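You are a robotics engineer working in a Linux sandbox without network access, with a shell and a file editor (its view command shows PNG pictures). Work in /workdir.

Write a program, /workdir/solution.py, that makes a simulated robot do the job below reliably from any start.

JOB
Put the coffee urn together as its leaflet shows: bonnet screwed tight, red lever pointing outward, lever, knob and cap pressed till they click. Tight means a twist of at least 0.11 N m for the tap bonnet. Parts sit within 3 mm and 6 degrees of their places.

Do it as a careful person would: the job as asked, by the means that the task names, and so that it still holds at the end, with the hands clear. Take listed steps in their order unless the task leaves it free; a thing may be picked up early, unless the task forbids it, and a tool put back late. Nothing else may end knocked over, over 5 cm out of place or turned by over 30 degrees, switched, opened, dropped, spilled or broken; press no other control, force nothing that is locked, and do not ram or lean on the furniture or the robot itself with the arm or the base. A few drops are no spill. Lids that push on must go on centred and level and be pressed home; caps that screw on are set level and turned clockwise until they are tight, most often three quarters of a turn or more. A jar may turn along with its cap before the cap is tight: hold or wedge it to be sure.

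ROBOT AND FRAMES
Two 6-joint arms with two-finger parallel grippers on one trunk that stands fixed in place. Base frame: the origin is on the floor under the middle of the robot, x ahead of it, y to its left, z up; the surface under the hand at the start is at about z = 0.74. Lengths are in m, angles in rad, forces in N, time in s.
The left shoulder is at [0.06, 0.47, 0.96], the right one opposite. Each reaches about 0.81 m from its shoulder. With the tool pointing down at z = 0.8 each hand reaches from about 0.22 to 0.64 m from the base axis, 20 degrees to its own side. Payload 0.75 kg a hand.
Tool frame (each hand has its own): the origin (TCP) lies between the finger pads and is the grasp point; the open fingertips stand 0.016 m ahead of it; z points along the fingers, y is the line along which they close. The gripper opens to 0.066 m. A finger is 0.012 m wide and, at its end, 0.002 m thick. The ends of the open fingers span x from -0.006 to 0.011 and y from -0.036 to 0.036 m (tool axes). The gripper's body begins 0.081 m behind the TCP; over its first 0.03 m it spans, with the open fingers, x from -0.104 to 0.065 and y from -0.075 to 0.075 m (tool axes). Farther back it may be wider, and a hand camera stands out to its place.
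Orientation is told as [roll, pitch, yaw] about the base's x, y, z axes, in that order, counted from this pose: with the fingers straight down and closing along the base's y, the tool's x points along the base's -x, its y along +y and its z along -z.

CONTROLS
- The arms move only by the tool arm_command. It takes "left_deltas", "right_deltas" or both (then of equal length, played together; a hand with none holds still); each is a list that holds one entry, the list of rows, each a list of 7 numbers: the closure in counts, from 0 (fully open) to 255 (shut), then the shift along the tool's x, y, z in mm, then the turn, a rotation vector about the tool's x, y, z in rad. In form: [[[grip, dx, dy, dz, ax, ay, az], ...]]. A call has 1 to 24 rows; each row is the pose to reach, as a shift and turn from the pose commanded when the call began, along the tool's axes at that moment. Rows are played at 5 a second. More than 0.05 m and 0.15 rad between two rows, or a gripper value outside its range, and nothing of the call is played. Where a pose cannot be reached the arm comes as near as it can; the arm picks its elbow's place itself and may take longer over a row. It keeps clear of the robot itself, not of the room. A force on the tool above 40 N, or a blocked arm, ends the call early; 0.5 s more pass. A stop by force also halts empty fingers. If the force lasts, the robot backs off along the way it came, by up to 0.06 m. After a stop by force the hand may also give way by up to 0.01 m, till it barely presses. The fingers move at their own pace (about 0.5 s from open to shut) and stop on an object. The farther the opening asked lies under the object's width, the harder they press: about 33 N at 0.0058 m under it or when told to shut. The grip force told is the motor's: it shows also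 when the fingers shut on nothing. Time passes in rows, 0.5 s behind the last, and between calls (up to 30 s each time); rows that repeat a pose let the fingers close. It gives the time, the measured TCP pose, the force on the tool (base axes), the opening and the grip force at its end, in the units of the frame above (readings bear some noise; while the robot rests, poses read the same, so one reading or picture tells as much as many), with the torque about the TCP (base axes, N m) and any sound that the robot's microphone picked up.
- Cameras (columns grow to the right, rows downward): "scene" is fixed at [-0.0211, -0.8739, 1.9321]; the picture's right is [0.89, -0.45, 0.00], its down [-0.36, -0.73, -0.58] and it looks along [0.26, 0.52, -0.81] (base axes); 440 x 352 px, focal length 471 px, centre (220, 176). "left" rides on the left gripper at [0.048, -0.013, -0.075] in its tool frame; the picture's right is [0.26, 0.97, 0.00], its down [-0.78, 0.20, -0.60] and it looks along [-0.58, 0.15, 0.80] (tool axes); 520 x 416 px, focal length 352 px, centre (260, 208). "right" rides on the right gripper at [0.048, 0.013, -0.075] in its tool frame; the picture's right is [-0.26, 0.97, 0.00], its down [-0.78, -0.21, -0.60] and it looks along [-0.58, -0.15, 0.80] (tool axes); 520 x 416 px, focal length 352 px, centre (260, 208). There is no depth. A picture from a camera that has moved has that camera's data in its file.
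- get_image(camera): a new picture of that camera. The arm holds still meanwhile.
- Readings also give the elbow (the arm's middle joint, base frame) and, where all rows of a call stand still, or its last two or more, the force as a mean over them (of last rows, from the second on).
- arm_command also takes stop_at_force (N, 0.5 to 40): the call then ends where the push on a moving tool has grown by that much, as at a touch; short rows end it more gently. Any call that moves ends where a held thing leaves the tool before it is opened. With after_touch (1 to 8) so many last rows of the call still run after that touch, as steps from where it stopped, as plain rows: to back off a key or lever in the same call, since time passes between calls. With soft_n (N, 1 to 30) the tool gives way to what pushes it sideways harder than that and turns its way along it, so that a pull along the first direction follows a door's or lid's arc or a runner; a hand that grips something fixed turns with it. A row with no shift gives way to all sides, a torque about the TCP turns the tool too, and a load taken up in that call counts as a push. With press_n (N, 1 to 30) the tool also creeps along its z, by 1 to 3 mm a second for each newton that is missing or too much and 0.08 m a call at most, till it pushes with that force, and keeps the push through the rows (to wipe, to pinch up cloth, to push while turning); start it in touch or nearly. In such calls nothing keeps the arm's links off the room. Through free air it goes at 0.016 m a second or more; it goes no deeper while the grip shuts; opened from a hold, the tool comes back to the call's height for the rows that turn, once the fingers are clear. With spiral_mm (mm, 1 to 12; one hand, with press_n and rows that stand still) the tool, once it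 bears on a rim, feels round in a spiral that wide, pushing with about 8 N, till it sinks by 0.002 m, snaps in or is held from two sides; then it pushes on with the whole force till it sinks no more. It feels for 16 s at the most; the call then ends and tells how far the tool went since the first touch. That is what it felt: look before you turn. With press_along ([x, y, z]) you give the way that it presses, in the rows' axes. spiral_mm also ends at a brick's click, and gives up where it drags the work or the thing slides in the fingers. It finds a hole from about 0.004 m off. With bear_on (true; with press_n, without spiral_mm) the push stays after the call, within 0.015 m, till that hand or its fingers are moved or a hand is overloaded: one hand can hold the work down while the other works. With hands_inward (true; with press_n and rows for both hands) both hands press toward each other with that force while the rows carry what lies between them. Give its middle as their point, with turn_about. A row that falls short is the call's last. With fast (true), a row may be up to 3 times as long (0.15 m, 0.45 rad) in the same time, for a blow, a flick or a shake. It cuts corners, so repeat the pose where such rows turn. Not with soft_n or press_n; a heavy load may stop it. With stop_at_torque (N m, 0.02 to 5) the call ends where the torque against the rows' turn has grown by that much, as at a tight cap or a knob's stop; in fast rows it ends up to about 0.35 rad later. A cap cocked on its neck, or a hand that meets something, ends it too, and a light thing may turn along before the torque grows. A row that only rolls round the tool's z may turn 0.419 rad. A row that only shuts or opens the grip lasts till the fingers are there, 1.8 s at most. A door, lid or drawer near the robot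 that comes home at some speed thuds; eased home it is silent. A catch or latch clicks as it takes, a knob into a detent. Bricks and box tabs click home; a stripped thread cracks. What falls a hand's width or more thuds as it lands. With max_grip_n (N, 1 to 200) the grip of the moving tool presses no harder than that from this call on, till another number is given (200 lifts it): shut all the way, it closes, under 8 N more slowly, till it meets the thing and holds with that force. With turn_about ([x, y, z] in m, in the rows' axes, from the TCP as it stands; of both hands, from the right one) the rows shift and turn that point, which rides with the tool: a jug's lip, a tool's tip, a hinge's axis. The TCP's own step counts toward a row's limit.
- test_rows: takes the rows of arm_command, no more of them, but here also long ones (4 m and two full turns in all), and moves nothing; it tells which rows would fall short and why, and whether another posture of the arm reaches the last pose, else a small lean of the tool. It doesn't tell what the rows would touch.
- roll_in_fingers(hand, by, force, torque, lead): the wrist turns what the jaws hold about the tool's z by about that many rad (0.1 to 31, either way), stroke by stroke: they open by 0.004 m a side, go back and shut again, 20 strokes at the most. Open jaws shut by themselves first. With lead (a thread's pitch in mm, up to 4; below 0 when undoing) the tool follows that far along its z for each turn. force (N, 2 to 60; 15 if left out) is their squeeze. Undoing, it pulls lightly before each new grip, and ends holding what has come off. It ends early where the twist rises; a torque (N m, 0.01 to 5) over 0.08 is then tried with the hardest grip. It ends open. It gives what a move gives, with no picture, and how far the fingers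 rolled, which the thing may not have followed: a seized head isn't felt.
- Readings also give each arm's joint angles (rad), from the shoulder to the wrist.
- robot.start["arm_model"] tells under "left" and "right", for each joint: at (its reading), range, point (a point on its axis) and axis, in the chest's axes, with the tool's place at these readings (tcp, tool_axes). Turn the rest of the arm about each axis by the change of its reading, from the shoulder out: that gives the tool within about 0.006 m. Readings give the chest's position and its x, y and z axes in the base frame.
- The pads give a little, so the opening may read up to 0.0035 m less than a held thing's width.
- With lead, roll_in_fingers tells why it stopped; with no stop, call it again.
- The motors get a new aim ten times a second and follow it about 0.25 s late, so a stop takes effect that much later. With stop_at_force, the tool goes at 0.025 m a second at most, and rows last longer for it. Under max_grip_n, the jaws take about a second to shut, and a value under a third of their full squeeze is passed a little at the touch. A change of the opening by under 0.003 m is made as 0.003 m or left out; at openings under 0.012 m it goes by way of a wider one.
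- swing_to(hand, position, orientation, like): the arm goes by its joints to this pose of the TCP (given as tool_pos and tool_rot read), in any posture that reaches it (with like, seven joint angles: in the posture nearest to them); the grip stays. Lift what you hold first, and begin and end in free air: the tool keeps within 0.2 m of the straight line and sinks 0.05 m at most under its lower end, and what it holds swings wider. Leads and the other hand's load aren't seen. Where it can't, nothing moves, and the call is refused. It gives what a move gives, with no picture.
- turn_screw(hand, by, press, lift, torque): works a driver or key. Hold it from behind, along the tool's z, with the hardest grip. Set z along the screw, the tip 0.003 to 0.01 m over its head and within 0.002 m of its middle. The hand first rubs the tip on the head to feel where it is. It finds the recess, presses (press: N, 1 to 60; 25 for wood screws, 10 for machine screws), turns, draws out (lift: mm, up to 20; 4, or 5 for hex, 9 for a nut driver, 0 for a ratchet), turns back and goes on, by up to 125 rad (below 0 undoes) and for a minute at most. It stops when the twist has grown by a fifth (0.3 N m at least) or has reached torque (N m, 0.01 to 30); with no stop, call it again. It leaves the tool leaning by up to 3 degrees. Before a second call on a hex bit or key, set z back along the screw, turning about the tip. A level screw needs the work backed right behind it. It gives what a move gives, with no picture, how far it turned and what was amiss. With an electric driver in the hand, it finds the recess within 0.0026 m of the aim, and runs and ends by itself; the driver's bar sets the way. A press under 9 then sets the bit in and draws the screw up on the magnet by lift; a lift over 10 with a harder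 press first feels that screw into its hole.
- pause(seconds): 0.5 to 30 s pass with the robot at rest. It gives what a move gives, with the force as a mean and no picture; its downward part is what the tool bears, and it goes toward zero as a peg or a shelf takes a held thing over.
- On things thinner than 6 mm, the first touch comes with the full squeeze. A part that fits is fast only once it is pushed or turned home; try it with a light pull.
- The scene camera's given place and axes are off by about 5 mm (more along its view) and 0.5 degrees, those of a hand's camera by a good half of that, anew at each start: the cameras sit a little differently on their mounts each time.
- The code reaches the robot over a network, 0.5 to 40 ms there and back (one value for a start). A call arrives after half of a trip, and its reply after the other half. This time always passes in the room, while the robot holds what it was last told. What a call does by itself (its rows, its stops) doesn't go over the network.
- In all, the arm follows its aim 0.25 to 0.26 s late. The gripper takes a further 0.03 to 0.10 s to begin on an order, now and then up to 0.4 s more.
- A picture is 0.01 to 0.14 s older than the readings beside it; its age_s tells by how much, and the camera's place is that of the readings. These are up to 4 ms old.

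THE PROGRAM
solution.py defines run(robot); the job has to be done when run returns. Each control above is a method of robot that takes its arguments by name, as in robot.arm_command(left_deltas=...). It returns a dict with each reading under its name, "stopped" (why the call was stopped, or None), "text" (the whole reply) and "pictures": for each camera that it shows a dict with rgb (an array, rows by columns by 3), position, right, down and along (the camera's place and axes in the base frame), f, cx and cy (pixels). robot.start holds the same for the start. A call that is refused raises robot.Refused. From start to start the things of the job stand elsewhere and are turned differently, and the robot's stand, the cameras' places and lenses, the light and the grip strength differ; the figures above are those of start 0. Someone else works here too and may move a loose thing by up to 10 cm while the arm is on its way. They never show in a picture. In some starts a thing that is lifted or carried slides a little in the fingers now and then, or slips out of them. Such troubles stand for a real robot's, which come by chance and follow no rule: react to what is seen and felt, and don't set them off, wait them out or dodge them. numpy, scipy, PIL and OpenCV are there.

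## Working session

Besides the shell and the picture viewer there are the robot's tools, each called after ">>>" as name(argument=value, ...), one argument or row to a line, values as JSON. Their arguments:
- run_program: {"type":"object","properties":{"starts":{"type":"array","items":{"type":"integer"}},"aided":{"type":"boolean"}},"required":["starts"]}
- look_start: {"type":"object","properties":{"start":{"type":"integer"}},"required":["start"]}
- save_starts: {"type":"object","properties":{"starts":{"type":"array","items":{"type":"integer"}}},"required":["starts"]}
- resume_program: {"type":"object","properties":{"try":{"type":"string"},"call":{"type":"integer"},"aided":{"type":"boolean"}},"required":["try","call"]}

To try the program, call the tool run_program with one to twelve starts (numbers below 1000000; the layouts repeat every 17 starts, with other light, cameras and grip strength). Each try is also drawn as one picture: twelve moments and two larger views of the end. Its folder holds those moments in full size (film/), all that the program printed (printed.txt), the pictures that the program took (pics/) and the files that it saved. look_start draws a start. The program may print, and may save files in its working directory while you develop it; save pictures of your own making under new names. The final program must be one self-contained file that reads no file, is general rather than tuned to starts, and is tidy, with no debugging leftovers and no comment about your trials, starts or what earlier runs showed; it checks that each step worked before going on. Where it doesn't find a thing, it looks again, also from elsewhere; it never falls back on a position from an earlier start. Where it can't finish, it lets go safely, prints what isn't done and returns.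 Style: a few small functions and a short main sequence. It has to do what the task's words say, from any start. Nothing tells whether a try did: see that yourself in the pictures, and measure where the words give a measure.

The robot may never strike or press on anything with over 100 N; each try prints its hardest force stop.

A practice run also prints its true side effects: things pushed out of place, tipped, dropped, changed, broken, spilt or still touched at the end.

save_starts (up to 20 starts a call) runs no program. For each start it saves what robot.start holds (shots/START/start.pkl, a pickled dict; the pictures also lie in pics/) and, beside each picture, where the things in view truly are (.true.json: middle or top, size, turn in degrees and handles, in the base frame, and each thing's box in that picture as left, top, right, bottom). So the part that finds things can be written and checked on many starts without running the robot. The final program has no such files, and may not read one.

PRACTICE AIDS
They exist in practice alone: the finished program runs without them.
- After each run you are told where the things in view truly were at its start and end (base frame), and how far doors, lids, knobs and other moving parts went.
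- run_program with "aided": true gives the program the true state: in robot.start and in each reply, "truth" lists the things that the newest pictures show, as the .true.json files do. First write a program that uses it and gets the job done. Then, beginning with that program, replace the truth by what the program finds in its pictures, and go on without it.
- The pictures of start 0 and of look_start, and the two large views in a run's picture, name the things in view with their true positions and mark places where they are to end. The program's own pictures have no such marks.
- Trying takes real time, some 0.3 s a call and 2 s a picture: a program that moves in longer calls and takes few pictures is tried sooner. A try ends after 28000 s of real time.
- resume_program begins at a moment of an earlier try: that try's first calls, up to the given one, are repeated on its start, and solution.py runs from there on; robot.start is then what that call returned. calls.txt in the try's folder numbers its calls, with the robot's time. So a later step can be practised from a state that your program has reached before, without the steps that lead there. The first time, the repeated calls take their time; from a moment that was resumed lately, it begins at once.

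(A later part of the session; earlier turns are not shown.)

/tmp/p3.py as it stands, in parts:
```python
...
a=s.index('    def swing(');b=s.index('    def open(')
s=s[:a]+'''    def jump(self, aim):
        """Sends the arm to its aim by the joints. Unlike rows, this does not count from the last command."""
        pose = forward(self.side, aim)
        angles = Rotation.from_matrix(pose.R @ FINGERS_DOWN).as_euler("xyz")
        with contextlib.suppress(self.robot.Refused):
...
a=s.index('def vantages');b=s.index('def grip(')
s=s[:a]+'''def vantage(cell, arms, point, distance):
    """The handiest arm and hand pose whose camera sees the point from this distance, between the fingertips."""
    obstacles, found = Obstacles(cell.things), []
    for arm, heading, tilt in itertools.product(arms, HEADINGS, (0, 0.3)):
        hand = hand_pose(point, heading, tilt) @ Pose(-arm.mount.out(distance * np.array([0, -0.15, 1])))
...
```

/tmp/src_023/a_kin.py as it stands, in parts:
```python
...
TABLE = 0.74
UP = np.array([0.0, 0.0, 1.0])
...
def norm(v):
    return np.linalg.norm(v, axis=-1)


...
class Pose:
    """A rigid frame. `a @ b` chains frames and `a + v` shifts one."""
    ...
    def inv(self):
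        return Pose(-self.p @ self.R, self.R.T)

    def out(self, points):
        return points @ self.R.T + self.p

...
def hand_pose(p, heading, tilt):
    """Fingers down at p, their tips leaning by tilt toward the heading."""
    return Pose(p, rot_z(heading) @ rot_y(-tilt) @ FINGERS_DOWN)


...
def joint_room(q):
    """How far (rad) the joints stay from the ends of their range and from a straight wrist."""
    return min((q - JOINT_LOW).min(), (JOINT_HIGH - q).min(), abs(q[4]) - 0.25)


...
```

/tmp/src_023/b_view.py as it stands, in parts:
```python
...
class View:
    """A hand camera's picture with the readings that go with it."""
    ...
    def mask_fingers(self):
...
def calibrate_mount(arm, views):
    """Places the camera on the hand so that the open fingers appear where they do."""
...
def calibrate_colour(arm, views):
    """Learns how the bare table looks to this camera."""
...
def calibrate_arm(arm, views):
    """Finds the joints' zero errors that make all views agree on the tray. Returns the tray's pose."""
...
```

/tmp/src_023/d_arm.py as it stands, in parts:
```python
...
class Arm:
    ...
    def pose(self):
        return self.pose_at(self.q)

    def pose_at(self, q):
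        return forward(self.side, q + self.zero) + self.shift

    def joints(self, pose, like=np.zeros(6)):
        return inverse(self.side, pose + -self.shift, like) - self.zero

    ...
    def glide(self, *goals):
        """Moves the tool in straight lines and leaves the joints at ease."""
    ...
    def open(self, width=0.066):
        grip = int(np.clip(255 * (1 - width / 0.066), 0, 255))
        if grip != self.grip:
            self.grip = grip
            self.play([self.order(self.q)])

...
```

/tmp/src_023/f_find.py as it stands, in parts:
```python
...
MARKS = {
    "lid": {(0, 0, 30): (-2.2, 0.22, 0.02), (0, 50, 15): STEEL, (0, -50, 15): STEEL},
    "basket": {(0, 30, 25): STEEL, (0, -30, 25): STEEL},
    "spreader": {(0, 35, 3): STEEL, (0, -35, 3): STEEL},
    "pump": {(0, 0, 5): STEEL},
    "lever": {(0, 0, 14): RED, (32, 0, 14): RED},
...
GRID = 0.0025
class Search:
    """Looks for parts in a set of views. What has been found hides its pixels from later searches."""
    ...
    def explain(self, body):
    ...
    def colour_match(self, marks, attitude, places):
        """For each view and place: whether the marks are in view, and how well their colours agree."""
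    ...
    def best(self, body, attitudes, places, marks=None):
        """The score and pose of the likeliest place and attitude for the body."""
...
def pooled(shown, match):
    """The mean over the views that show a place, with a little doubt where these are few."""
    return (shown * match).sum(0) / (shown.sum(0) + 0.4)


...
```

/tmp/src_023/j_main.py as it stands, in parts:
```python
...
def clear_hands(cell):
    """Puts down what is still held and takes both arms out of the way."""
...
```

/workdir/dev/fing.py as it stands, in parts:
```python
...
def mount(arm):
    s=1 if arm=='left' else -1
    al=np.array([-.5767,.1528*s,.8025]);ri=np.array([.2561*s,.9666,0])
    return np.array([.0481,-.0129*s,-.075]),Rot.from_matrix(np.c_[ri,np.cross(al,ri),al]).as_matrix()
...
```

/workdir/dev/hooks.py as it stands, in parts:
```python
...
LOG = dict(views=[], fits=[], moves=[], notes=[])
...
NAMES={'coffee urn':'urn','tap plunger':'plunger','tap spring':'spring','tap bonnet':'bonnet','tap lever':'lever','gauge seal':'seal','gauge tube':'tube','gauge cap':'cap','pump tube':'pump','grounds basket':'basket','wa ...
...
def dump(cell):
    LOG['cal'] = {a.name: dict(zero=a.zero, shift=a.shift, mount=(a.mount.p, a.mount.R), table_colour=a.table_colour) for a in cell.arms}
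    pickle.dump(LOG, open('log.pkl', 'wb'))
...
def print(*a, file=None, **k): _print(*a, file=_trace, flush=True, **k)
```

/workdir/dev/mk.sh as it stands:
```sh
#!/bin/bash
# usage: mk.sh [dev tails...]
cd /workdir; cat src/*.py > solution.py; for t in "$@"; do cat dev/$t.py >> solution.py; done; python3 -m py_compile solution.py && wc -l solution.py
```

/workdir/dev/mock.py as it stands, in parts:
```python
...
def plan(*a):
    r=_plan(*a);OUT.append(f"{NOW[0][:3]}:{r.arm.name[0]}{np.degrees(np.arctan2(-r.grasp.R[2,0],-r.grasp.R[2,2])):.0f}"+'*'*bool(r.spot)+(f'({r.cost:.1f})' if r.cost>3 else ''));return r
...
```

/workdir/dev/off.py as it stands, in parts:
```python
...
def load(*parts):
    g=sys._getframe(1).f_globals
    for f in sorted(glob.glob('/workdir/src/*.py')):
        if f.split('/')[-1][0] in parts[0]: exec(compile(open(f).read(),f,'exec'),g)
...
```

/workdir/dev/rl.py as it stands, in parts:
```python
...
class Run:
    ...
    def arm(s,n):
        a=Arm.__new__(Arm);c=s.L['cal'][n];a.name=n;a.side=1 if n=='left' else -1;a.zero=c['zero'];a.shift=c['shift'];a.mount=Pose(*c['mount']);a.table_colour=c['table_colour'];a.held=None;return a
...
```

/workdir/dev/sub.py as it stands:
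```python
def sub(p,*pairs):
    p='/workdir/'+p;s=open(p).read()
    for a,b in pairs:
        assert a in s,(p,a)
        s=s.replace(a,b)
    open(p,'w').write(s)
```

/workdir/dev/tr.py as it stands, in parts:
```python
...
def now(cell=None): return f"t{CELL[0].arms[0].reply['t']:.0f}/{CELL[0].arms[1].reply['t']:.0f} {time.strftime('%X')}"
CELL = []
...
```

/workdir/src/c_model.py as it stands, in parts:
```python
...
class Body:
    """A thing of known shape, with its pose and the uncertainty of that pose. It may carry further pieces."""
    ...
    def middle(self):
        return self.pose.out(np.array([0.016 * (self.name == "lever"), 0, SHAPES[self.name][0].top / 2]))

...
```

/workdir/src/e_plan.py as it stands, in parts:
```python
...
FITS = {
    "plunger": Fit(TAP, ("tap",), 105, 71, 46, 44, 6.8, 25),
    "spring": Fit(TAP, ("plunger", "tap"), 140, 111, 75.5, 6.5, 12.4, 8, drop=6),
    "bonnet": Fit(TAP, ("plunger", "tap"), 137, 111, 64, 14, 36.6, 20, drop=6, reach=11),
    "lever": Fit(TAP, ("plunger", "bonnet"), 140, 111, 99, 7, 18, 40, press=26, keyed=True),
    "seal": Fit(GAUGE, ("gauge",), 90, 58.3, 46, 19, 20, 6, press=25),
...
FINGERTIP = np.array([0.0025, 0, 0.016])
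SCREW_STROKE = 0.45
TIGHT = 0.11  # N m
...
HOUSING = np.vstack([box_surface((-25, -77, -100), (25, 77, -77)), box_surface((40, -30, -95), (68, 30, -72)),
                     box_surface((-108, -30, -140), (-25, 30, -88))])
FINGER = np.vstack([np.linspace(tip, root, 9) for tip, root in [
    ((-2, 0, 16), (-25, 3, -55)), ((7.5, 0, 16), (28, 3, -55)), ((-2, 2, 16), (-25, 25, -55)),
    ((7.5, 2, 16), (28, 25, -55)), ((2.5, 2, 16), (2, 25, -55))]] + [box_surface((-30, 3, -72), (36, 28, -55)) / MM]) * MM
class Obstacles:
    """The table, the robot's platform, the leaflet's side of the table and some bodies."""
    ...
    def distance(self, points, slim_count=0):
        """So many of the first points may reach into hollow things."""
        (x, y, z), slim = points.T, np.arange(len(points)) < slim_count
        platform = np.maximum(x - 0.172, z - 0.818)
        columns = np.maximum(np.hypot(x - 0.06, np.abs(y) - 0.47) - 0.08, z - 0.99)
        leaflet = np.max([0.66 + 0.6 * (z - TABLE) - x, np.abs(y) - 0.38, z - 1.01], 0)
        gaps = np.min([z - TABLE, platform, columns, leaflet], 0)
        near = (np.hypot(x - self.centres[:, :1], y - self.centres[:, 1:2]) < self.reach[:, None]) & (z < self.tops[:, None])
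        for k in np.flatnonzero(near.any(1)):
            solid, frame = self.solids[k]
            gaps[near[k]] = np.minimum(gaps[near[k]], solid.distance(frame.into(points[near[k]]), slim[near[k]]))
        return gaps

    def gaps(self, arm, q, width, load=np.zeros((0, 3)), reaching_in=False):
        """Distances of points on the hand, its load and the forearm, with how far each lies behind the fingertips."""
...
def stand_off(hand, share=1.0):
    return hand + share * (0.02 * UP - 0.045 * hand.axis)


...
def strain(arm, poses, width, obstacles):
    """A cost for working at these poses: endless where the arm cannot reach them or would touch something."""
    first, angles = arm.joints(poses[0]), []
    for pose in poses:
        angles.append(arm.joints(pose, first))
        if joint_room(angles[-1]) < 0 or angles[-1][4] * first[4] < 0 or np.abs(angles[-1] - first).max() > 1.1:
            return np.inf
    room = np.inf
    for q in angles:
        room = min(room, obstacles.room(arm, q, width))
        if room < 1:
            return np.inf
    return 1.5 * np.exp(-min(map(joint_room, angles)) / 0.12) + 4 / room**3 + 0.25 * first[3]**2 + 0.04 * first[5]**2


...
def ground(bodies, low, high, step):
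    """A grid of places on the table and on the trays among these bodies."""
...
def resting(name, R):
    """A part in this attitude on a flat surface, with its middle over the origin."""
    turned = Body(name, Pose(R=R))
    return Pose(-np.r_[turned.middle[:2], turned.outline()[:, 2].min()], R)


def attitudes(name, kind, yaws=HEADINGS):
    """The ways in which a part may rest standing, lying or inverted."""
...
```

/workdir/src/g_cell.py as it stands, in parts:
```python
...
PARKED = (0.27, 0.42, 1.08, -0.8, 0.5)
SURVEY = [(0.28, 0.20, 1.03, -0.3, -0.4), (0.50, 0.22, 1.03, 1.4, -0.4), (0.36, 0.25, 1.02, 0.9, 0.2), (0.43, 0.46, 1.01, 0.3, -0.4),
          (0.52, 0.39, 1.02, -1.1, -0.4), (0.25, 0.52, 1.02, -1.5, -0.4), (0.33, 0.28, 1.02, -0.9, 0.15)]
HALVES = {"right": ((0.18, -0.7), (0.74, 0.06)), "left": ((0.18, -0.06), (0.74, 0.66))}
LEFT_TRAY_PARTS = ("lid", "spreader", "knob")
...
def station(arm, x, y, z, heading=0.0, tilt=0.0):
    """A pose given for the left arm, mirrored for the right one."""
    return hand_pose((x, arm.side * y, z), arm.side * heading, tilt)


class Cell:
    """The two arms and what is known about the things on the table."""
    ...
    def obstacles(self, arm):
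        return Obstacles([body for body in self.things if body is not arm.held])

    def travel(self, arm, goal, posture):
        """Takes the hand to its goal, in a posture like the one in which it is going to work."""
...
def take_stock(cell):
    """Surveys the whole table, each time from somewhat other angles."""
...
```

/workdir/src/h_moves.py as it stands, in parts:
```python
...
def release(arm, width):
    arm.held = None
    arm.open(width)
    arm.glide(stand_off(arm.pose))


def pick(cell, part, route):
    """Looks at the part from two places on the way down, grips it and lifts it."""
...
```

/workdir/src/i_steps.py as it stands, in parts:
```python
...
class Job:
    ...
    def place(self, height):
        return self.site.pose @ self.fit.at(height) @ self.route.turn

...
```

```bash
cd /workdir/dev; cat > /tmp/e3.py <<'E'
from sub import sub
sub('src/g_cell.py',
('''SURVEY = [(0.28, 0.20, 1.03, -0.3, -0.4), (0.50, 0.22, 1.03, 1.4, -0.4), (0.36, 0.25, 1.02, 0.9, 0.2), (0.43, 0.46, 1.01, 0.3, -0.4),
          (0.52, 0.39, 1.02, -1.1, -0.4), (0.25, 0.52, 1.02, -1.5, -0.4), (0.33, 0.28, 1.02, -0.9, 0.15)]
''','''SURVEY = [(0.38, 0.16, 1.03, -2.0, -0.5), (0.28, 0.20, 1.03, -0.3, -0.4), (0.32, 0.04, 1.03, 1.2, -0.3), (0.50, 0.10, 1.03, 1.6, -0.5),
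          (0.50, 0.22, 1.03, 1.4, -0.4), (0.36, 0.25, 1.02, 0.9, 0.2), (0.43, 0.46, 1.01, 0.3, -0.4), (0.52, 0.39, 1.02, -1.1, -0.4),
          (0.25, 0.52, 1.02, -1.5, -0.4), (0.33, 0.28, 1.02, -0.9, 0.15)]
'''))
sub('src/e_plan.py',
('''    return 1.5 * np.exp(-min(map(joint_room, angles)) / 0.12) + 4 / room**3 + 0.25 * first[3]**2 + 0.04 * first[5]**2
''','''    from_body = min(norm(np.maximum(pose.p[::2] - PLATFORM, 0)) for pose in poses)
    cramped = 1.5 * np.exp(-min(map(joint_room, angles)) / 0.12) + 4 / room**3 + 60 * max(0.06 - from_body, 0)
    return cramped + 0.25 * first[3]**2 + 0.04 * first[5]**2
'''),
('''        platform = np.maximum(x - 0.172, z - 0.818)''','''        platform = np.maximum(x - PLATFORM[0], z - PLATFORM[1])'''),
('''SCREW_STROKE = 0.45''','''PLATFORM = (0.172, 0.818)  # x and z of the front edge of the robot's platform
SCREW_STROKE = 0.45'''))
E
PYTHONPATH=. python3 /tmp/e3.py; cat > /tmp/sv.py <<'E'
from rl import *
r=Run('024_start103');a=r.arm('right');O=Obstacles([]);finger=FINGER+[0,.033,0];hand=np.r_[finger,finger*[1,-1,1],HOUSING]
for off in (-.25,0,.25):
    Q=[a.joints(station(a,*PARKED))]+[a.joints(station(a,x,y,z,h+off,t)) for x,y,z,h,t in SURVEY]+[a.joints(station(a,*PARKED))]
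    print([ (round(min(a.pose_at(q).out(hand)[:,2].min() for q in np.linspace(p,q,20)),3),round(joint_room(q),2)) for p,q in zip(Q,Q[1:])])
    print(min(O.gaps(a,q,.066)[0].min() for p,q in zip(Q,Q[1:]) for q in np.linspace(p,q,20)))
E
PYTHONPATH=. python3 /tmp/sv.py | sed 's/np.float64//g'; python3 rl.py 024_start104 v137 v139 v140 v141
```

```text
Traceback (most recent call last):
  File "/tmp/sv.py", line 1, in <module>
    from rl import *
  File "/workdir/dev/rl.py", line 1, in <module>
    from off import *
  File "/workdir/dev/off.py", line 1, in <module>
    from data import *; from sheet import *
                        ^^^^^^^^^^^^^^^^^^^
  File "/workdir/dev/sheet.py", line 1, in <module>
    import numpy as np, cv2
ModuleNotFoundError: No module named 'cv2'
```

View /workdir/view/a.png

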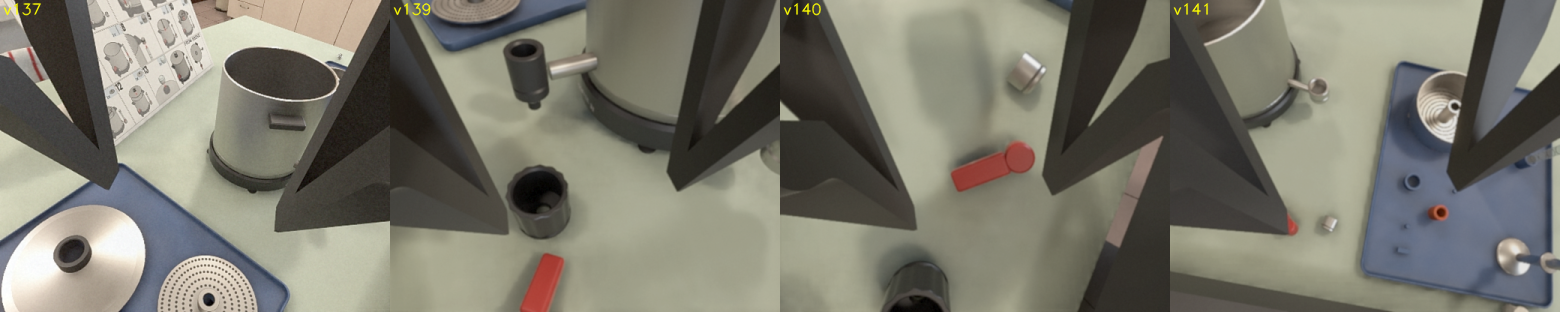

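```bash
cd /workdir/dev; PYTHONPATH=.:$PYTHONPATH python3 /tmp/sv.py | sed 's/np.float64//g'; grep -n "PLATFORM" ../src/*.py | head
```

```text
[((1.015), (0.48)), ((1.004), (0.28)), ((1.008), (0.62)), ((1.014), (0.3)), ((1.014), (0.47)), ((1.003), (0.76)), ((0.989), (0.29)), ((0.994), (0.34)), ((1.004), (0.7)), ((1.0), (0.86)), ((1.003), (0.77))]
0.056813218937165955
[((1.015), (0.33)), ((1.005), (0.32)), ((1.007), (0.72)), ((1.014), (0.53)), ((1.014), (0.62)), ((1.003), (0.7)), ((0.988), (0.31)), ((0.994), (0.21)), ((1.004), (0.64)), ((0.998), (0.88)), ((1.003), (0.77))]
0.060873483816782634
[((1.015), (0.19)), ((1.008), (0.38)), ((1.007), (0.6)), ((1.014), (0.59)), ((1.014), (0.76)), ((1.001), (0.64)), ((0.988), (0.35)), ((0.994), (0.1)), ((1.004), (0.58)), ((0.996), (0.89)), ((1.003), (0.77))]
0.0659816481203893
../src/e_plan.py:50:PLATFORM = (0.172, 0.818)  # x and z of the front edge of the robot's platform
../src/e_plan.py:79:        platform = np.maximum(x - PLATFORM[0], z - PLATFORM[1])
../src/e_plan.py:137:    from_body = min(norm(np.maximum(pose.p[::2] - PLATFORM, 0)) for pose in poses)
```

```bash
cd /workdir/dev; cat > scatter.py <<'E'


# ===== dev: scatter parts, then survey
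def run(robot):
    try:
        cell = Cell(robot); CELL.append(cell); clear_hands(cell); take_stock(cell)
        seed = int(abs(robot.start['right_tool_pos'][0]) * 1e5); rng = np.random.default_rng(seed)
        for name in ['knob', 'cap', 'spring', 'lever', 'tube', 'plunger', 'seal', 'bonnet']:
            print('==', name, now())
            try:
                part = cell.bodies[name]; route = plan(cell.arms, part, cell.urn, cell.things); arm = route.arm
                pick(cell, part, route); O = cell.obstacles(arm)
                for _ in range(3000):
                    p = np.array([rng.uniform(.27, .62), arm.side * rng.uniform(-.08, .25), TABLE])
                    R = hand_pose(p, rng.uniform(-3, 3), rng.uniform(-1.1, 1.1)).R @ arm.in_hand.R
                    rest = resting(name, R) + p + rng.uniform(.008, .03) * UP; hand = rest @ arm.in_hand.inv()
                    if rest.lean > .7 and O.distance(p[None] + .05 * UP)[0] > .045 and all(norm((b.pose.p - p)[:2]) > .06 for b in cell.things if b is not part) \
                        and strain(arm, [hand, stand_off(hand)], .066, O) < 4: break
                else: hand = arm.pose
                cell.travel(arm, stand_off(hand), arm.joints(hand)); arm.glide(hand); release(arm, 0.066)
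            except Trouble as e: print('drop failed', e); clear_hands(cell)
        clear_hands(cell)
        for k in range(3):
            print('SURVEY', len(LOG['views']))
            try: take_stock(cell)
            except Trouble as e: print(e)
    except Exception: traceback.print_exc(file=_trace); traceback.print_exc()
    print('END', now()); dump(CELL[0])
E
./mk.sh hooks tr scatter
```

```text
2015 solution.py
```

>>> run_program(
  starts=[106,107,108,109,110,111],
  aided=true,
)

```text
start 106: the program ran to its end; ended at 473 s after 220 calls; force stops 0; side effects: none; picture: runs/025_start106/film.png
truly, at the start (base frame, m): coffee urn middle [0.509, 0.016, 0.827], turned -93.0 degrees; pump tube middle [0.39, -0.432, 0.813], turned -167.0 degrees; grounds basket middle [0.5, -0.22, 0.768], turned -90.0 degrees; water spreader middle [0.343, 0.399, 0.759], turned -162.0 degrees; urn lid middle [0.501, 0.441, 0.763], turned -80.0 degrees; tap plunger middle [0.368, -0.176, 0.777], turned -24.0 degrees; tap spring middle [0.319, -0.286, 0.752], turned 114.0 degrees; gauge seal middle [0.288, -0.345, 0.757], turned -71.0 degrees; gauge tube middle [0.455, -0.35, 0.805], turned -90.0 degrees; sight knob middle [0.294, 0.507, 0.758], turned -99.0 degrees; tap bonnet middle [0.295, -0.434, 0.757], turned 95.0 degrees; tap lever middle [0.263, -0.156, 0.754], turned -113.0 degrees; gauge cap middle [0.451, -0.459, 0.748], turned 180.0 degrees; parts tray middle [0.443, 0.415, 0.746], turned -80.0 degrees; parts tray middle [0.42, -0.265, 0.755], turned -90.0 degrees
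truly, at the end (base frame, m): 
Traceback (most recent call last):
  File "solution.py", line 2012, in run
    try: take_stock(cell)
         ~~~~~~~~~~^^^^^^
  File "solution.py", line 1925, in outer
    r = inner(*a, **k)
  File "solution.py", line 1302, in take_stock
    find_things(cell, views, trays)
    ~~~~~~~~~~~^^^^^^^^^^^^^^^^^^^^
  File "solution.py", line 1281, in find_things
    search.explain(part)
    ~~~~~~~~~~~~~~^^^^^^
  File "solution.py", line 1088, in explain
    for name, solid, frame in body.solids(SHAPES):
                              ~~~~~~~~~~~^^^^^^^^
  File "solution.py", line 471, in solids
    yield name, solid, self.pose @ place @ solid.origin
                       ~~~~~~~~~~^~~~~~~
TypeError: unsupported operand type(s) for @: 'NoneType' and 'Pose'

start 107: the program ran to its end; ended at 735 s after 319 calls; force stops 0; side effects: none; picture: runs/025_start107/film.png
truly, at the start (base frame, m): coffee urn middle [0.536, -0.001, 0.827], turned -94.0 degrees; pump tube middle [0.323, -0.41, 0.817], turned 133.0 degrees; grounds basket middle [0.5, -0.27, 0.768], turned -90.0 degrees; water spreader middle [0.317, 0.294, 0.762], turned -91.0 degrees; urn lid middle [0.515, 0.353, 0.763], turned 55.0 degrees; tap plunger middle [0.408, -0.209, 0.777], turned 90.0 degrees; gauge seal middle [0.46, -0.51, 0.753], turned -84.0 degrees; gauge tube middle [0.455, -0.4, 0.805], turned -90.0 degrees; sight knob middle [0.27, 0.461, 0.754], turned 109.0 degrees; tap bonnet middle [0.403, -0.355, 0.761], turned 77.0 degrees; tap lever middle [0.311, -0.237, 0.754], turned -90.0 degrees; gauge cap middle [0.402, -0.256, 0.752], turned 47.0 degrees; parts tray middle [0.42, -0.315, 0.755], turned -90.0 degrees; parts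 tray middle [0.453, 0.331, 0.746], turned -93.0 degrees
truly, at the end (base frame, m):

start 108: the program ran to its end; ended at 97 s after 50 calls; force stops 0; side effects: none; picture: runs/025_start108/film.png
truly, at the start (base frame, m): coffee urn middle [0.5, -0.106, 0.827], turned -98.0 degrees; pump tube middle [0.482, -0.494, 0.817], turned 108.0 degrees; grounds basket middle [0.45, -0.37, 0.768], turned -90.0 degrees; water spreader middle [0.279, 0.201, 0.761], turned -93.0 degrees; urn lid middle [0.436, 0.26, 0.763], turned -93.0 degrees; tap plunger middle [0.289, -0.32, 0.777], turned -48.0 degrees; gauge seal middle [0.505, -0.58, 0.753], turned -79.0 degrees; gauge tube middle [0.405, -0.5, 0.805], turned -90.0 degrees; sight knob middle [0.247, 0.351, 0.758], turned 55.0 degrees; tap bonnet middle [0.26, -0.524, 0.761], turned -103.0 degrees; tap lever middle [0.238, -0.286, 0.754], turned 9.0 degrees; gauge cap middle [0.543, -0.524, 0.748], turned -179.0 degrees; parts tray middle [0.374, 0.248, 0.746], turned -93.0 degrees; parts tray middle [0.37, -0.415, 0.755], turned -90.0 degrees
truly, at the end (base frame, m): coffee urn middle [0.5, -0.106, 0.827], turned -98.0 degrees; pump tube middle [0.482, -0.494, 0.817], turned 108.0 degrees; grounds basket middle [0.45, -0.37, 0.768], turned -90.0 degrees; water spreader middle [0.279, 0.201, 0.761], turned -93.0 degrees; urn lid middle [0.436, 0.26, 0.763], turned -93.0 degrees; gauge seal middle [0.505, -0.58, 0.753], turned -79.0 degrees; gauge tube middle [0.405, -0.5, 0.805], turned -90.0 degrees; sight knob middle [0.247, 0.351, 0.758], turned 55.0 degrees; tap bonnet middle [0.26, -0.524, 0.761], turned -103.0 degrees; gauge cap middle [0.543, -0.524, 0.748], turned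 -179.0 degrees; parts tray middle [0.37, -0.415, 0.755], turned -90.0 degrees; parts tray middle [0.374, 0.248, 0.746], turned -93.0 degrees
Traceback (most recent call last):
  File "solution.py", line 1993, in run
    cell = Cell(robot); CELL.append(cell); clear_hands(cell); take_stock(cell)
                                                              ~~~~~~~~~~^^^^^^
  File "solution.py", line 1925, in outer
    r = inner(*a, **k)
  File "solution.py", line 1302, in take_stock
    find_things(cell, views, trays)
    ~~~~~~~~~~~^^^^^^^^^^^^^^^^^^^^
  File "solution.py", line 1281, in find_things
    search.explain(part)
    ~~~~~~~~~~~~~~^^^^^^
  File "solution.py", line 1088, in explain
    for name, solid, frame in body.solids(SHAPES):
                              ~~~~~~~~~~~^^^^^^^^
  File "solution.py", line 471, in solids
    yield name, solid, self.pose @ place @ solid.origin
                       ~~~~~~~~~~^~~~~~~
TypeError: unsupported operand type(s) for @: 'NoneType' and 'Pose'

start 109: the program ran to its end; ended at 741 s after 331 calls; force stops 0; side effects: none; picture: runs/025_start109/film.png
truly, at the start (base frame, m): coffee urn middle [0.531, -0.044, 0.827], turned -92.0 degrees; pump tube middle [0.349, -0.468, 0.817], turned -1.0 degrees; grounds basket middle [0.481, -0.314, 0.768], turned -4.0 degrees; water spreader middle [0.342, 0.245, 0.761], turned -96.0 degrees; urn lid middle [0.503, 0.294, 0.763], turned -96.0 degrees; tap plunger middle [0.246, -0.483, 0.773], turned -143.0 degrees; tap spring middle [0.428, -0.531, 0.748], turned -157.0 degrees; gauge seal middle [0.411, -0.455, 0.757], turned -177.0 degrees; gauge tube middle [0.455, -0.45, 0.805], turned -90.0 degrees; sight knob middle [0.328, 0.383,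 0.758], turned 22.0 degrees; tap bonnet middle [0.561, -0.543, 0.757], turned -123.0 degrees; tap lever middle [0.251, -0.249, 0.753], turned 49.0 degrees; gauge cap middle [0.286, -0.442, 0.752], turned 178.0 degrees; parts tray middle [0.439, 0.286, 0.746], turned -96.0 degrees; parts tray middle [0.42, -0.365, 0.755], turned -90.0 degrees
truly, at the end (base frame, m): coffee urn middle [0.61, -0.089, 0.827], turned -98.0 degrees; pump tube middle [0.349, -0.469, 0.817], turned -1.0 degrees; grounds basket middle [0.481, -0.314, 0.768], turned -4.0 degrees; water spreader middle [0.342, 0.245, 0.761], turned -96.0 degrees; urn lid middle [0.503, 0.294, 0.763], turned -96.0 degrees; tap plunger middle [0.287, 0.011, 0.752], turned 1.0 degrees; tap spring middle [0.383, -0.131, 0.746], turned -28.0 degrees; gauge seal middle [0.31, -0.175, 0.749], turned 95.0 degrees; gauge tube middle [0.439, -0.133, 0.746], turned 63.0 degrees; sight knob middle [0.352, 0.14, 0.754], turned 154.0 degrees; tap bonnet middle [0.521, -0.421, 0.761], turned -94.0 degrees; tap lever middle [0.312, -0.063, 0.748], turned -29.0 degrees; gauge cap middle [0.374, -0.048, 0.75], turned -160.0 degrees; parts tray middle [0.42, -0.365, 0.755], turned -90.0 degrees; parts tray middle [0.439, 0.286, 0.746], turned -96.0 degrees

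start 110: the program ran to its end; ended at 562 s after 244 calls; force stops 0; side effects: none; picture: runs/025_start110/film.png
truly, at the start (base frame, m): coffee urn middle [0.502, 0.02, 0.827], turned -108.0 degrees; pump tube middle [0.558, -0.5, 0.813], turned -57.0 degrees; grounds basket middle [0.5, -0.27, 0.768], turned -90.0 degrees; water spreader middle [0.39, 0.286, 0.761], turned -72.0 degrees; urn lid middle [0.515, 0.397, 0.763], turned -72.0 degrees; tap plunger middle [0.312, -0.197, 0.777], turned -152.0 degrees; tap spring middle [0.451, -0.438, 0.752], turned -63.0 degrees; gauge seal middle [0.614, -0.397, 0.749], turned 106.0 degrees; gauge tube middle [0.455, -0.4, 0.805], turned -90.0 degrees; sight knob middle [0.36, 0.389, 0.758], turned -173.0 degrees; tap bonnet middle [0.304, -0.354, 0.761], turned 70.0 degrees; tap lever middle [0.311, -0.237, 0.754], turned -90.0 degrees; gauge cap middle [0.383, -0.285, 0.752], turned -165.0 degrees; parts tray middle [0.461, 0.364, 0.746], turned -72.0 degrees; parts tray middle [0.42, -0.315, 0.755], turned -90.0 degrees
truly, at the end (base frame, m): coffee urn middle [0.502, 0.02, 0.827], turned -108.0 degrees; pump tube middle [0.558, -0.5, 0.813], turned -57.0 degrees; grounds basket middle [0.499, -0.269, 0.768], turned -90.0 degrees; water spreader middle [0.39, 0.286, 0.761], turned -72.0 degrees; urn lid middle [0.515, 0.397, 0.763], turned -72.0 degrees; tap plunger middle [0.603, -0.137, 0.752], turned -13.0 degrees; tap spring middle [0.34, -0.118, 0.746], turned 41.0 degrees; gauge seal middle [0.432, -0.127, 0.749], turned 24.0 degrees; gauge tube middle [0.408, -0.062, 0.746], turned 175.0 degrees; sight knob middle [0.519, 0.202, 0.758], turned -150.0 degrees; tap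 bonnet middle [0.36, -0.076, 0.757], turned 42.0 degrees; tap lever middle [0.274, 0.06, 0.75], turned -116.0 degrees; gauge cap middle [0.396, 0.016, 0.75], turned 13.0 degrees; parts tray middle [0.419, -0.314, 0.755], turned -90.0 degrees; parts tray middle [0.461, 0.364, 0.746], turned -72.0 degrees
Traceback (most recent call last):
  File "solution.py", line 2012, in run
    try: take_stock(cell)
         ~~~~~~~~~~^^^^^^
  File "solution.py", line 1925, in outer
    r = inner(*a, **k)
  File "solution.py", line 1302, in take_stock
    find_things(cell, views, trays)
    ~~~~~~~~~~~^^^^^^^^^^^^^^^^^^^^
  File "solution.py", line 1281, in find_things
    search.explain(part)
    ~~~~~~~~~~~~~~^^^^^^
  File "solution.py", line 1088, in explain
    for name, solid, frame in body.solids(SHAPES):
                              ~~~~~~~~~~~^^^^^^^^
  File "solution.py", line 471, in solids
    yield name, solid, self.pose @ place @ solid.origin
                       ~~~~~~~~~~^~~~~~~
TypeError: unsupported operand type(s) for @: 'NoneType' and 'Pose'

start 111: the program ran to its end; ended at 528 s after 239 calls; force stops 0; side effects: none; picture: runs/025_start111/film.png
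truly, at the start (base frame, m): coffee urn middle [0.508, -0.015, 0.827], turned -109.0 degrees; pump tube middle [0.587, -0.388, 0.817], turned -175.0 degrees; grounds basket middle [0.532, -0.284, 0.768], turned -176.0 degrees; water spreader middle [0.378, 0.263, 0.761], turned -90.0 degrees; urn lid middle [0.532, 0.33, 0.763], turned -90.0 degrees; tap plunger middle [0.44, -0.235, 0.777], turned -90.0 degrees; tap spring middle [0.356, -0.246, 0.752], turned -172.0 degrees; gauge seal middle [0.65, -0.327, 0.753], turned 151.0 degrees; gauge tube middle [0.505, -0.4, 0.805], turned -90.0 degrees; sight knob middle [0.421, 0.465, 0.754], turned -135.0 degrees; tap bonnet middle [0.434, -0.502, 0.757], turned 3.0 degrees; tap lever middle [0.294, -0.402, 0.748], turned -7.0 degrees; parts tray middle [0.47, -0.315, 0.755], turned -90.0 degrees; parts tray middle [0.47, 0.315, 0.746], turned -90.0 degrees
truly, at the end (base frame, m): 
Traceback (most recent call last):
  File "solution.py", line 2012, in run
    try: take_stock(cell)
         ~~~~~~~~~~^^^^^^
  File "solution.py", line 1925, in outer
    r = inner(*a, **k)
  File "solution.py", line 1302, in take_stock
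    find_things(cell, views, trays)
    ~~~~~~~~~~~^^^^^^^^^^^^^^^^^^^^
  File "solution.py", line 1281, in find_things
    search.explain(part)
    ~~~~~~~~~~~~~~^^^^^^
  File "solution.py", line 1088, in explain
    for name, solid, frame in body.solids(SHAPES):
                              ~~~~~~~~~~~^^^^^^^^
  File "solution.py", line 471, in solids
    yield name, solid, self.pose @ place @ solid.origin
                       ~~~~~~~~~~^~~~~~~
TypeError: unsupported operand type(s) for @: 'NoneType' and 'Pose'
```

```bash
cd /workdir; for s in 106 107 108 109 110 111; do echo "#### $s"; grep -v "  fit" runs/025_start$s/trace.txt | grep -E "^(STOCK|SURVEY|drop|END|the )|TEXT" | sed -E "s/\{'name': '[a-z ]*', 'centre'://g; s/'size': [^t]*'tilt'//g; s/, 'foot_top_z'[^}]*\}//g" | cut -c1-330; done
```

```text
#### 106
STOCK t55/97 09:28:18 missing [] []
drop failed the knob is not where it was
SURVEY 38
END t430/472 09:35:43
#### 107
STOCK t56/98 09:28:29 missing [] []
SURVEY 39
STOCK t468/510 09:37:04 missing [] ["seal off 451 fallen True  [0.46, -0.51, 0.753], : 0", "bonnet off 259 fallen False  [0.403, -0.355, 0.761], : 0", "plunger off 74 fallen True  [0.408, -0.209, 0.777], : 0", "cap off 130 fallen False  [0.402, -0.256, 0.752], : 0", "spring off 343 fallen False  [0.371, -0.471, 0.748], : 0", "kn
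SURVEY 59
STOCK t580/621 09:40:28 missing [] ["bonnet off 3 fallen False  [0.617, -0.204, 0.757], : 180", "cap off 130 fallen False  [0.402, -0.256, 0.752], : 0", "spring off 346 fallen False  [0.371, -0.471, 0.748], : 0", "knob off 5 fallen False  [0.409, 0.137, 0.758], : 90"]
SURVEY 79
STOCK t692/735 09:43:51 missing [] ["bonnet off 3 fallen False  [0.617, -0.204, 0.757], : 180", "cap off 130 fallen False  [0.402, -0.256, 0.752], : 0", "spring off 343 fallen False  [0.371, -0.471, 0.748], : 0", "knob off 1 fallen False  [0.409, 0.137, 0.758], : 90"]
END t692/735 09:43:51
#### 108
END t55/97 09:28:36
#### 109
STOCK t55/96 09:28:15 missing [] []
drop failed the urn has been moved
SURVEY 40
STOCK t476/518 09:36:53 missing [] ["cap off 3 fallen False  [0.374, -0.048, 0.75], : 87", "spring off 5 fallen False  [0.383, -0.131, 0.746], : 90", "knob off 2 fallen False  [0.352, 0.14, 0.754], : 180"]
SURVEY 60
STOCK t588/629 09:39:42 missing [] ["cap off 3 fallen False  [0.374, -0.048, 0.75], : 87", "spring off 1 fallen False  [0.383, -0.131, 0.746], : 90", "knob off 3 fallen False  [0.352, 0.14, 0.754], : 180"]
SURVEY 80
STOCK t699/741 09:42:25 missing [] ["cap off 2 fallen False  [0.374, -0.048, 0.75], : 87", "spring off 5 fallen False  [0.383, -0.131, 0.746], : 90", "knob off 2 fallen False  [0.352, 0.14, 0.754], : 180"]
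END t699/741 09:42:25
#### 110
STOCK t56/97 09:28:38 missing [] []
SURVEY 42
END t520/562 09:38:41
#### 111
STOCK t57/99 09:28:41 missing [] []
SURVEY 40
END t485/528 09:37:06
```

```bash
cd /workdir; head -14 <(grep -v "  fit" runs/025_start106/trace.txt) | cut -c1-150; cd dev; cat > t35.py <<'E'
# finder on logged surveys: python3 t35.py RUN firstview
from rl import *
np.set_printoptions(precision=0,suppress=True,linewidth=200)
def surveyed(r,first,n=10):
    import os
    fn=f'/tmp/sv_{r.dir[-12:]}_{first}.pkl';views={};trays=[];cal=pickle.load(open(fn,'rb')) if os.path.exists(fn) else {}
    for k,name in enumerate(('right','left')):
        a=r.arm(name);V=[]
        if name in cal: a.zero,a.shift,a.mount,a.table_colour=cal[name][0],cal[name][1],Pose(*cal[name][2]),cal[name][3]
        for i in range(first+k*n,first+k*n+n):
            d=r.L['views'][i];assert d['arm']==name;a.q,a.width=d['q'],d['width'];V.append(View(a,dict(d,rgb=cv2.imdecode(d['jpg'],1))));V[-1].index=i
        if name not in cal:
            calibrate_mount(a,V);calibrate_colour(a,V)
            for v in V: v.place();v.mask_fingers()
            t=calibrate_arm(a,V);cal[name]=(a.zero,a.shift,(a.mount.p,a.mount.R),a.table_colour,(t.p,t.R))
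        views[name]=V;trays.append(Body(name+' tray',Pose(*cal[name][4])))
    pickle.dump(cal,open(fn,'wb'));T={}
    for d in r.L['views'][first:first+2*n if first==0 else None]:
        for t in d['truth'] or []: T[NAMES.get(t['name'],t['name'])]=t
    return views,trays,T
if __name__=='__main__':
    for s,first in ((106,38),(107,39),(109,40),(110,42),(111,40),(108,0)):
        r=Run(f'025_start{s}');print(s,[len(d['truth'] or []) for d in r.L['views']])
        T=surveyed(r,first)[2];print({n:(np.array(t['centre'])*1000,t['tilt']) for n,t in T.items() if n in FITS})
E
python3 t35.py | sed 's/array//g' | cut -c1-900
```

```text
STOCK t55/97 09:28:18 missing [] []
== knob t55/97 09:28:18
 route left c0.8 tilt 30 None
  MOVED knob v19->v20 [ 23.0 -19.0   0.0] to [317.0 488.0 758.0] tilt 0
  expect knob v20 0.22
drop failed the knob is not where it was
== cap t134/141 09:28:50
 route right c0.5 tilt 20 None
  expect cap v21 0.46
  expect cap v22 0.40
 grip w18.6 g30.1
== spring t177/167 09:29:28
 route right c0.6 tilt 20 None
  expect spring v24 0.51
106 [15, 15, 15, 15, 15, 15, 15, 15, 15, 15, 15, 15, 14, 16, 16, 15, 15, 16, 15, 15, 15, 15, 15, 15, 0, 0, 0, 0, 0, 0, 0, 0, 0, 0, 0, 0, 0, 0, 0, 0, 0, 0, 0, 0, 0, 0, 0, 0, 0, 0, 0, 0, 0, 0, 0, 0, 0, 0]
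{}
107 [13, 15, 15, 15, 15, 14, 13, 13, 15, 14, 14, 14, 14, 15, 15, 14, 14, 14, 14, 14, 14, 14, 15, 13, 13, 13, 13, 0, 0, 13, 13, 0, 0, 0, 0, 0, 0, 0, 0, 0, 0, 0, 0, 0, 0, 0, 0, 0, 0, 0, 0, 0, 0, 0, 0, 0, 0, 0, 0, 0, 0, 0, 0, 0, 12, 12, 13, 12, 0, 0, 0, 0, 0, 0, 0, 0, 0, 0, 0, 0, 0, 0, 0, 0, 0, 0, 0, 0, 0, 0, 0, 0, 0, 0, 0, 0, 0, 0, 0]
{'pump': (([ 323., -410.,  817.]), 0), 'basket': (([ 500., -270.,  768.]), 0), 'spreader': (([317., 294., 762.]), 1), 'lid': (([515., 353., 763.]), 0), 'plunger': (([ 424., -135.,  752.]), 83), 'seal': (([ 271., -100.,  749.]), 90), 'knob': (([409., 137., 758.]), 90), 'bonnet': (([ 617., -204.,  757.]), 180), 'lever': (([282.,  63., 748.]), 15), 'tube': (([409., -49., 746.]), 90)}
109 [15, 15, 15, 16, 16, 15, 15, 15, 15, 15, 15, 15, 15, 16, 15, 15, 15, 15, 15, 15, 15, 15, 15, 15, 15, 15, 15, 15, 15, 15, 15, 15, 15, 15, 15, 15, 15, 16, 16, 16, 15, 15, 15, 16, 16, 15, 15, 15, 15, 15, 15, 15, 15, 16, 15, 15, 15, 15, 15, 15, 15, 15, 15, 16, 16, 15, 15, 15, 15, 15, 15, 15, 15, 16, 15, 15, 15, 15, 15, 15, 15, 15, 15, 16, 16, 15, 15, 15, 15, 15, 15, 15, 15, 16, 15, 15, 15, 15, 15, 15]
{'pump': (([ 349., -469.,  817.]), 0), 'basket': (([ 481., -314.,  768.]), 0), 'spreader': (([342., 245., 761.]), 0), 'lid': (([503., 294., 763.]), 0), 'plunger': (([287.,  11., 752.]), 83), 'spring': (([ 383., -131.,  746.]), 90), 'seal': (([ 310., -175.,  749.]), 90), 'tube': (([ 439., -133.,  746.]), 90), 'knob': (([352., 140., 754.]), 180), 'bonnet': (([ 521., -421.,  761.]), 0), 'lever': (([312., -63., 748.]), 15), 'cap': (([374., -48., 750.]), 87)}
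110 [14, 14, 14, 15, 16, 15, 15, 15, 14, 14, 14, 14, 13, 15, 14, 14, 14, 14, 14, 14, 14, 14, 15, 14, 14, 15, 15, 15, 15, 15, 14, 14, 16, 15, 15, 16, 16, 16, 16, 15, 15, 15, 15, 15, 15, 16, 16, 15, 15, 15, 15, 15, 15, 15, 15, 16, 15, 15, 15, 15, 15, 15]
{'pump': (([ 558., -500.,  813.]), 0), 'basket': (([ 499., -269.,  768.]), 0), 'spreader': (([390., 286., 761.]), 0), 'lid': (([515., 397., 763.]), 0), 'plunger': (([ 603., -137.,  752.]), 83), 'spring': (([ 340., -118.,  746.]), 90), 'seal': (([ 432., -127.,  749.]), 90), 'tube': (([408., -62., 746.]), 90), 'knob': (([519., 202., 758.]), 90), 'bonnet': (([360., -76., 757.]), 0), 'lever': (([274.,  60., 750.]), 180), 'cap': (([396.,  16., 750.]), 90)}
111 [11, 14, 14, 13, 13, 13, 12, 13, 15, 14, 14, 14, 14, 15, 15, 14, 14, 14, 14, 14, 15, 15, 14, 14, 14, 13, 11, 12, 13, 13, 13, 13, 12, 13, 12, 12, 12, 14, 14, 15, 0, 0, 0, 0, 0, 0, 0, 0, 0, 0, 0, 0, 0, 0, 0, 0, 0, 0, 0, 0]
{}
108 [14, 15, 13, 15, 16, 15, 15, 14, 15, 14, 14, 14, 14, 15, 15, 14, 14, 14, 14, 14]
{'pump': (([ 482., -494.,  817.]), 0), 'basket': (([ 450., -370.,  768.]), 0), 'spreader': (([279., 201., 761.]), 0), 'lid': (([436., 260., 763.]), 0), 'plunger': (([ 289., -320.,  777.]), 0), 'seal': (([ 505., -580.,  753.]), 0), 'tube': (([ 405., -500.,  805.]), 0), 'knob': (([247., 351., 758.]), 0), 'bonnet': (([ 260., -524.,  761.]), 0), 'lever': (([ 238., -286.,  754.]), 0), 'cap': (([ 543., -524.,  748.]), 0), 'spring': (([ 330., -490.,  752.]), 0)}
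```

```bash
cd /workdir/dev; cat > t36.py <<'E'
# colour and edge scores at the true places, and the best score anywhere
from t35 import *
np.set_printoptions(precision=2,suppress=True,linewidth=200,floatmode='fixed')
for s,first in eval(sys.argv[1]):
    r=Run(f'025_start{s}');views,trays,T=surveyed(r,first)
    score,urn=Search(views['right']+views['left'],trays).urn({p:Pose() for p in("pot","handles","tap","gauge")},(0.33,-0.25),(0.7,0.25));print(s,first,'urn',round(score,2))
    S={k:Search(views[k],trays,[urn]) for k in views}
    for n in MARKS:
        if n not in T: continue
        c=np.array(T[n]['centre']);side='left' if c[1]>0 else 'right';kind='standing' if T[n]['tilt']<45 else 'lying' if T[n]['tilt']<135 else 'inverted'
        t0=time.time();sc,b=S[side].part(n,c-.012,c+.012,[kind]);A=[b.pose+-np.r_[b.middle[:2],0]+-UP*(TABLE)] if b.pose else attitudes(n,kind)[:1]
        pl=ground(trays,c-.012,c+.012,GRID);e,pose=S[side].best(Body(n,Pose()),attitudes(n,kind),pl)
        sh,m=S[side].colour_match(MARKS[n],pose,np.zeros((1,3)))
        line=f' {n} {kind} true {sc:.2f} edge {e:.2f} colour {pooled(sh,m)[0]:.2f} {m[sh]}'
        if n in ('cap','spring','knob','tube') and len(sys.argv)>2:
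            for k in ('standing','lying','inverted'):
                w,bb=S[side].part(n,*HALVES[side],[k])
                if bb.pose: line+=f' | {k[:3]} {w:.2f} {norm((bb.middle-c)[:2])*1e3:.0f}'
        print(line,flush=True)
        b.pose=pose
        for k in S: S[k].explain(b)
E
(python3 t36.py "[(108,0),(106,0),(107,0),(107,59)]" > /tmp/m1.txt 2>&1 &); python3 t36.py "[(109,40),(110,42)]" w > /tmp/m2.txt 2>&1; grep -E "urn|tube|knob|cap|spring" /tmp/m1.txt; cat /tmp/m2.txt
```

```text
108 0 urn 0.59
 cap standing true 0.46 edge 0.61 colour 0.57 [0.91 0.97 0.14 0.18 0.87]
 spring standing true 0.43 edge 0.62 colour 0.50 [0.32 0.44 0.95]
 knob standing true 0.49 edge 0.55 colour 0.81 [0.89 0.90 0.88 0.90]
 tube standing true 0.19 edge 0.42 colour 0.24 [0.50 0.09]
106 0 urn 0.59
 cap standing true 0.51 edge 0.54 colour 0.80 [0.84 0.91 0.97]
 spring standing true 0.52 edge 0.64 colour 0.68 [0.77 0.65 0.74 0.83 0.65]
 knob standing true 0.44 edge 0.52 colour 0.74 [0.89 0.81 0.83]
 tube standing true 0.42 edge 0.52 colour 0.66 [0.49 0.79 0.82 0.75 0.72]
107 0 urn 0.57
 cap standing true 0.64 edge 0.68 colour 0.86 [0.92 0.84 0.91 0.91 0.96 0.96]
 spring standing true 0.51 edge 0.65 colour 0.63 [0.74 0.76 0.70 0.78 0.40 0.62]
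 knob standing true 0.33 edge 0.36 colour 0.83 [0.97 0.98 0.88]
 tube standing true 0.37 edge 0.51 colour 0.54 [0.75 0.92 0.12 0.57]
107 59 urn 0.54
 knob lying true 0.22 edge 0.23 colour 0.88 [0.95 0.93 0.92 0.91 0.96 0.93]
 tube lying true 0.47 edge 0.53 colour 0.76 [0.82 0.88 0.80 0.70 0.88]
109 40 urn 0.56
 lid standing true 0.63 edge 0.74 colour 0.71 [0.64 0.80 0.87 0.83]
 basket standing true 0.61 edge 0.68 colour 0.78 [0.84 0.67 0.88 0.91 0.65 0.93 0.84 0.85]
 spreader standing true 0.62 edge 0.66 colour 0.75 [0.76 0.98 0.81 0.93 0.56]
 pump standing true 0.58 edge 0.63 colour 0.83 [0.97 0.98 0.84 0.86]
 lever standing true 0.55 edge 0.61 colour 0.81 [0.99 0.94 0.96 0.66]
 seal lying true 0.52 edge 0.64 colour 0.66 [0.67 0.68 0.71 0.73 0.77]
 bonnet standing true 0.56 edge 0.70 colour 0.63 [0.75 0.22 0.79 0.87 0.90 0.06 0.82 0.89]
 plunger lying true 0.51 edge 0.59 colour 0.64 [0.82 0.71]
 cap lying true 0.48 edge 0.52 colour 0.86 [0.96 0.98 0.98] | sta 0.48 3 | lyi 0.48 3 | inv 0.47 3
 spring lying true 0.45 edge 0.53 colour 0.73 [0.85 0.66 0.71 0.79 0.88 0.79] | sta 0.50 1 | lyi 0.45 1
 knob inverted true 0.28 edge 0.33 colour 0.74 [0.78 0.76 0.80 0.74 0.76 0.85] | sta 0.26 4 | lyi 0.26 15 | inv 0.28 1
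 tube lying true 0.38 edge 0.46 colour 0.66 [0.73 0.73 0.63 0.67 0.68 0.81] | sta 0.17 235 | lyi 0.37 1
110 42 urn 0.57
 lid standing true 0.56 edge 0.71 colour 0.62 [0.73 0.50 0.86 0.64]
 basket standing true 0.60 edge 0.67 colour 0.76 [0.76 0.83 0.88 0.86 0.78]
 spreader standing true 0.63 edge 0.62 colour 0.82 [0.93 0.98 0.88 0.86 0.81 0.98 0.46 0.98]
 pump standing true 0.57 edge 0.65 colour 0.76 [0.99 0.95 0.76 0.65]
 lever inverted true 0.45 edge 0.56 colour 0.64 [0.57 0.78 0.84]
 seal lying true 0.46 edge 0.60 colour 0.59 [0.61 0.62 0.64 0.65 0.64]
 bonnet standing true 0.58 edge 0.68 colour 0.73 [0.68 0.90 0.81 0.78 0.77]
 plunger lying true 0.47 edge 0.56 colour 0.68 [0.82 0.70 0.78]
 cap lying true 0.44 edge 0.47 colour 0.86 [0.98 0.95 0.99] | sta 0.41 4 | lyi 0.43 1 | inv 0.40 1
 spring lying true 0.48 edge 0.58 colour 0.69 [0.79 0.74 0.68 0.67 0.70 0.81] | sta 0.45 3 | lyi 0.48 1
 knob lying true 0.25 edge 0.27 colour 0.87 [0.95 0.95 0.90 0.97 0.93] | sta 0.27 2 | lyi 0.25 2 | inv 0.27 2
 tube lying true 0.29 edge 0.39 colour 0.52 [0.64 0.61] | sta 0.17 12 | lyi 0.25 337
```

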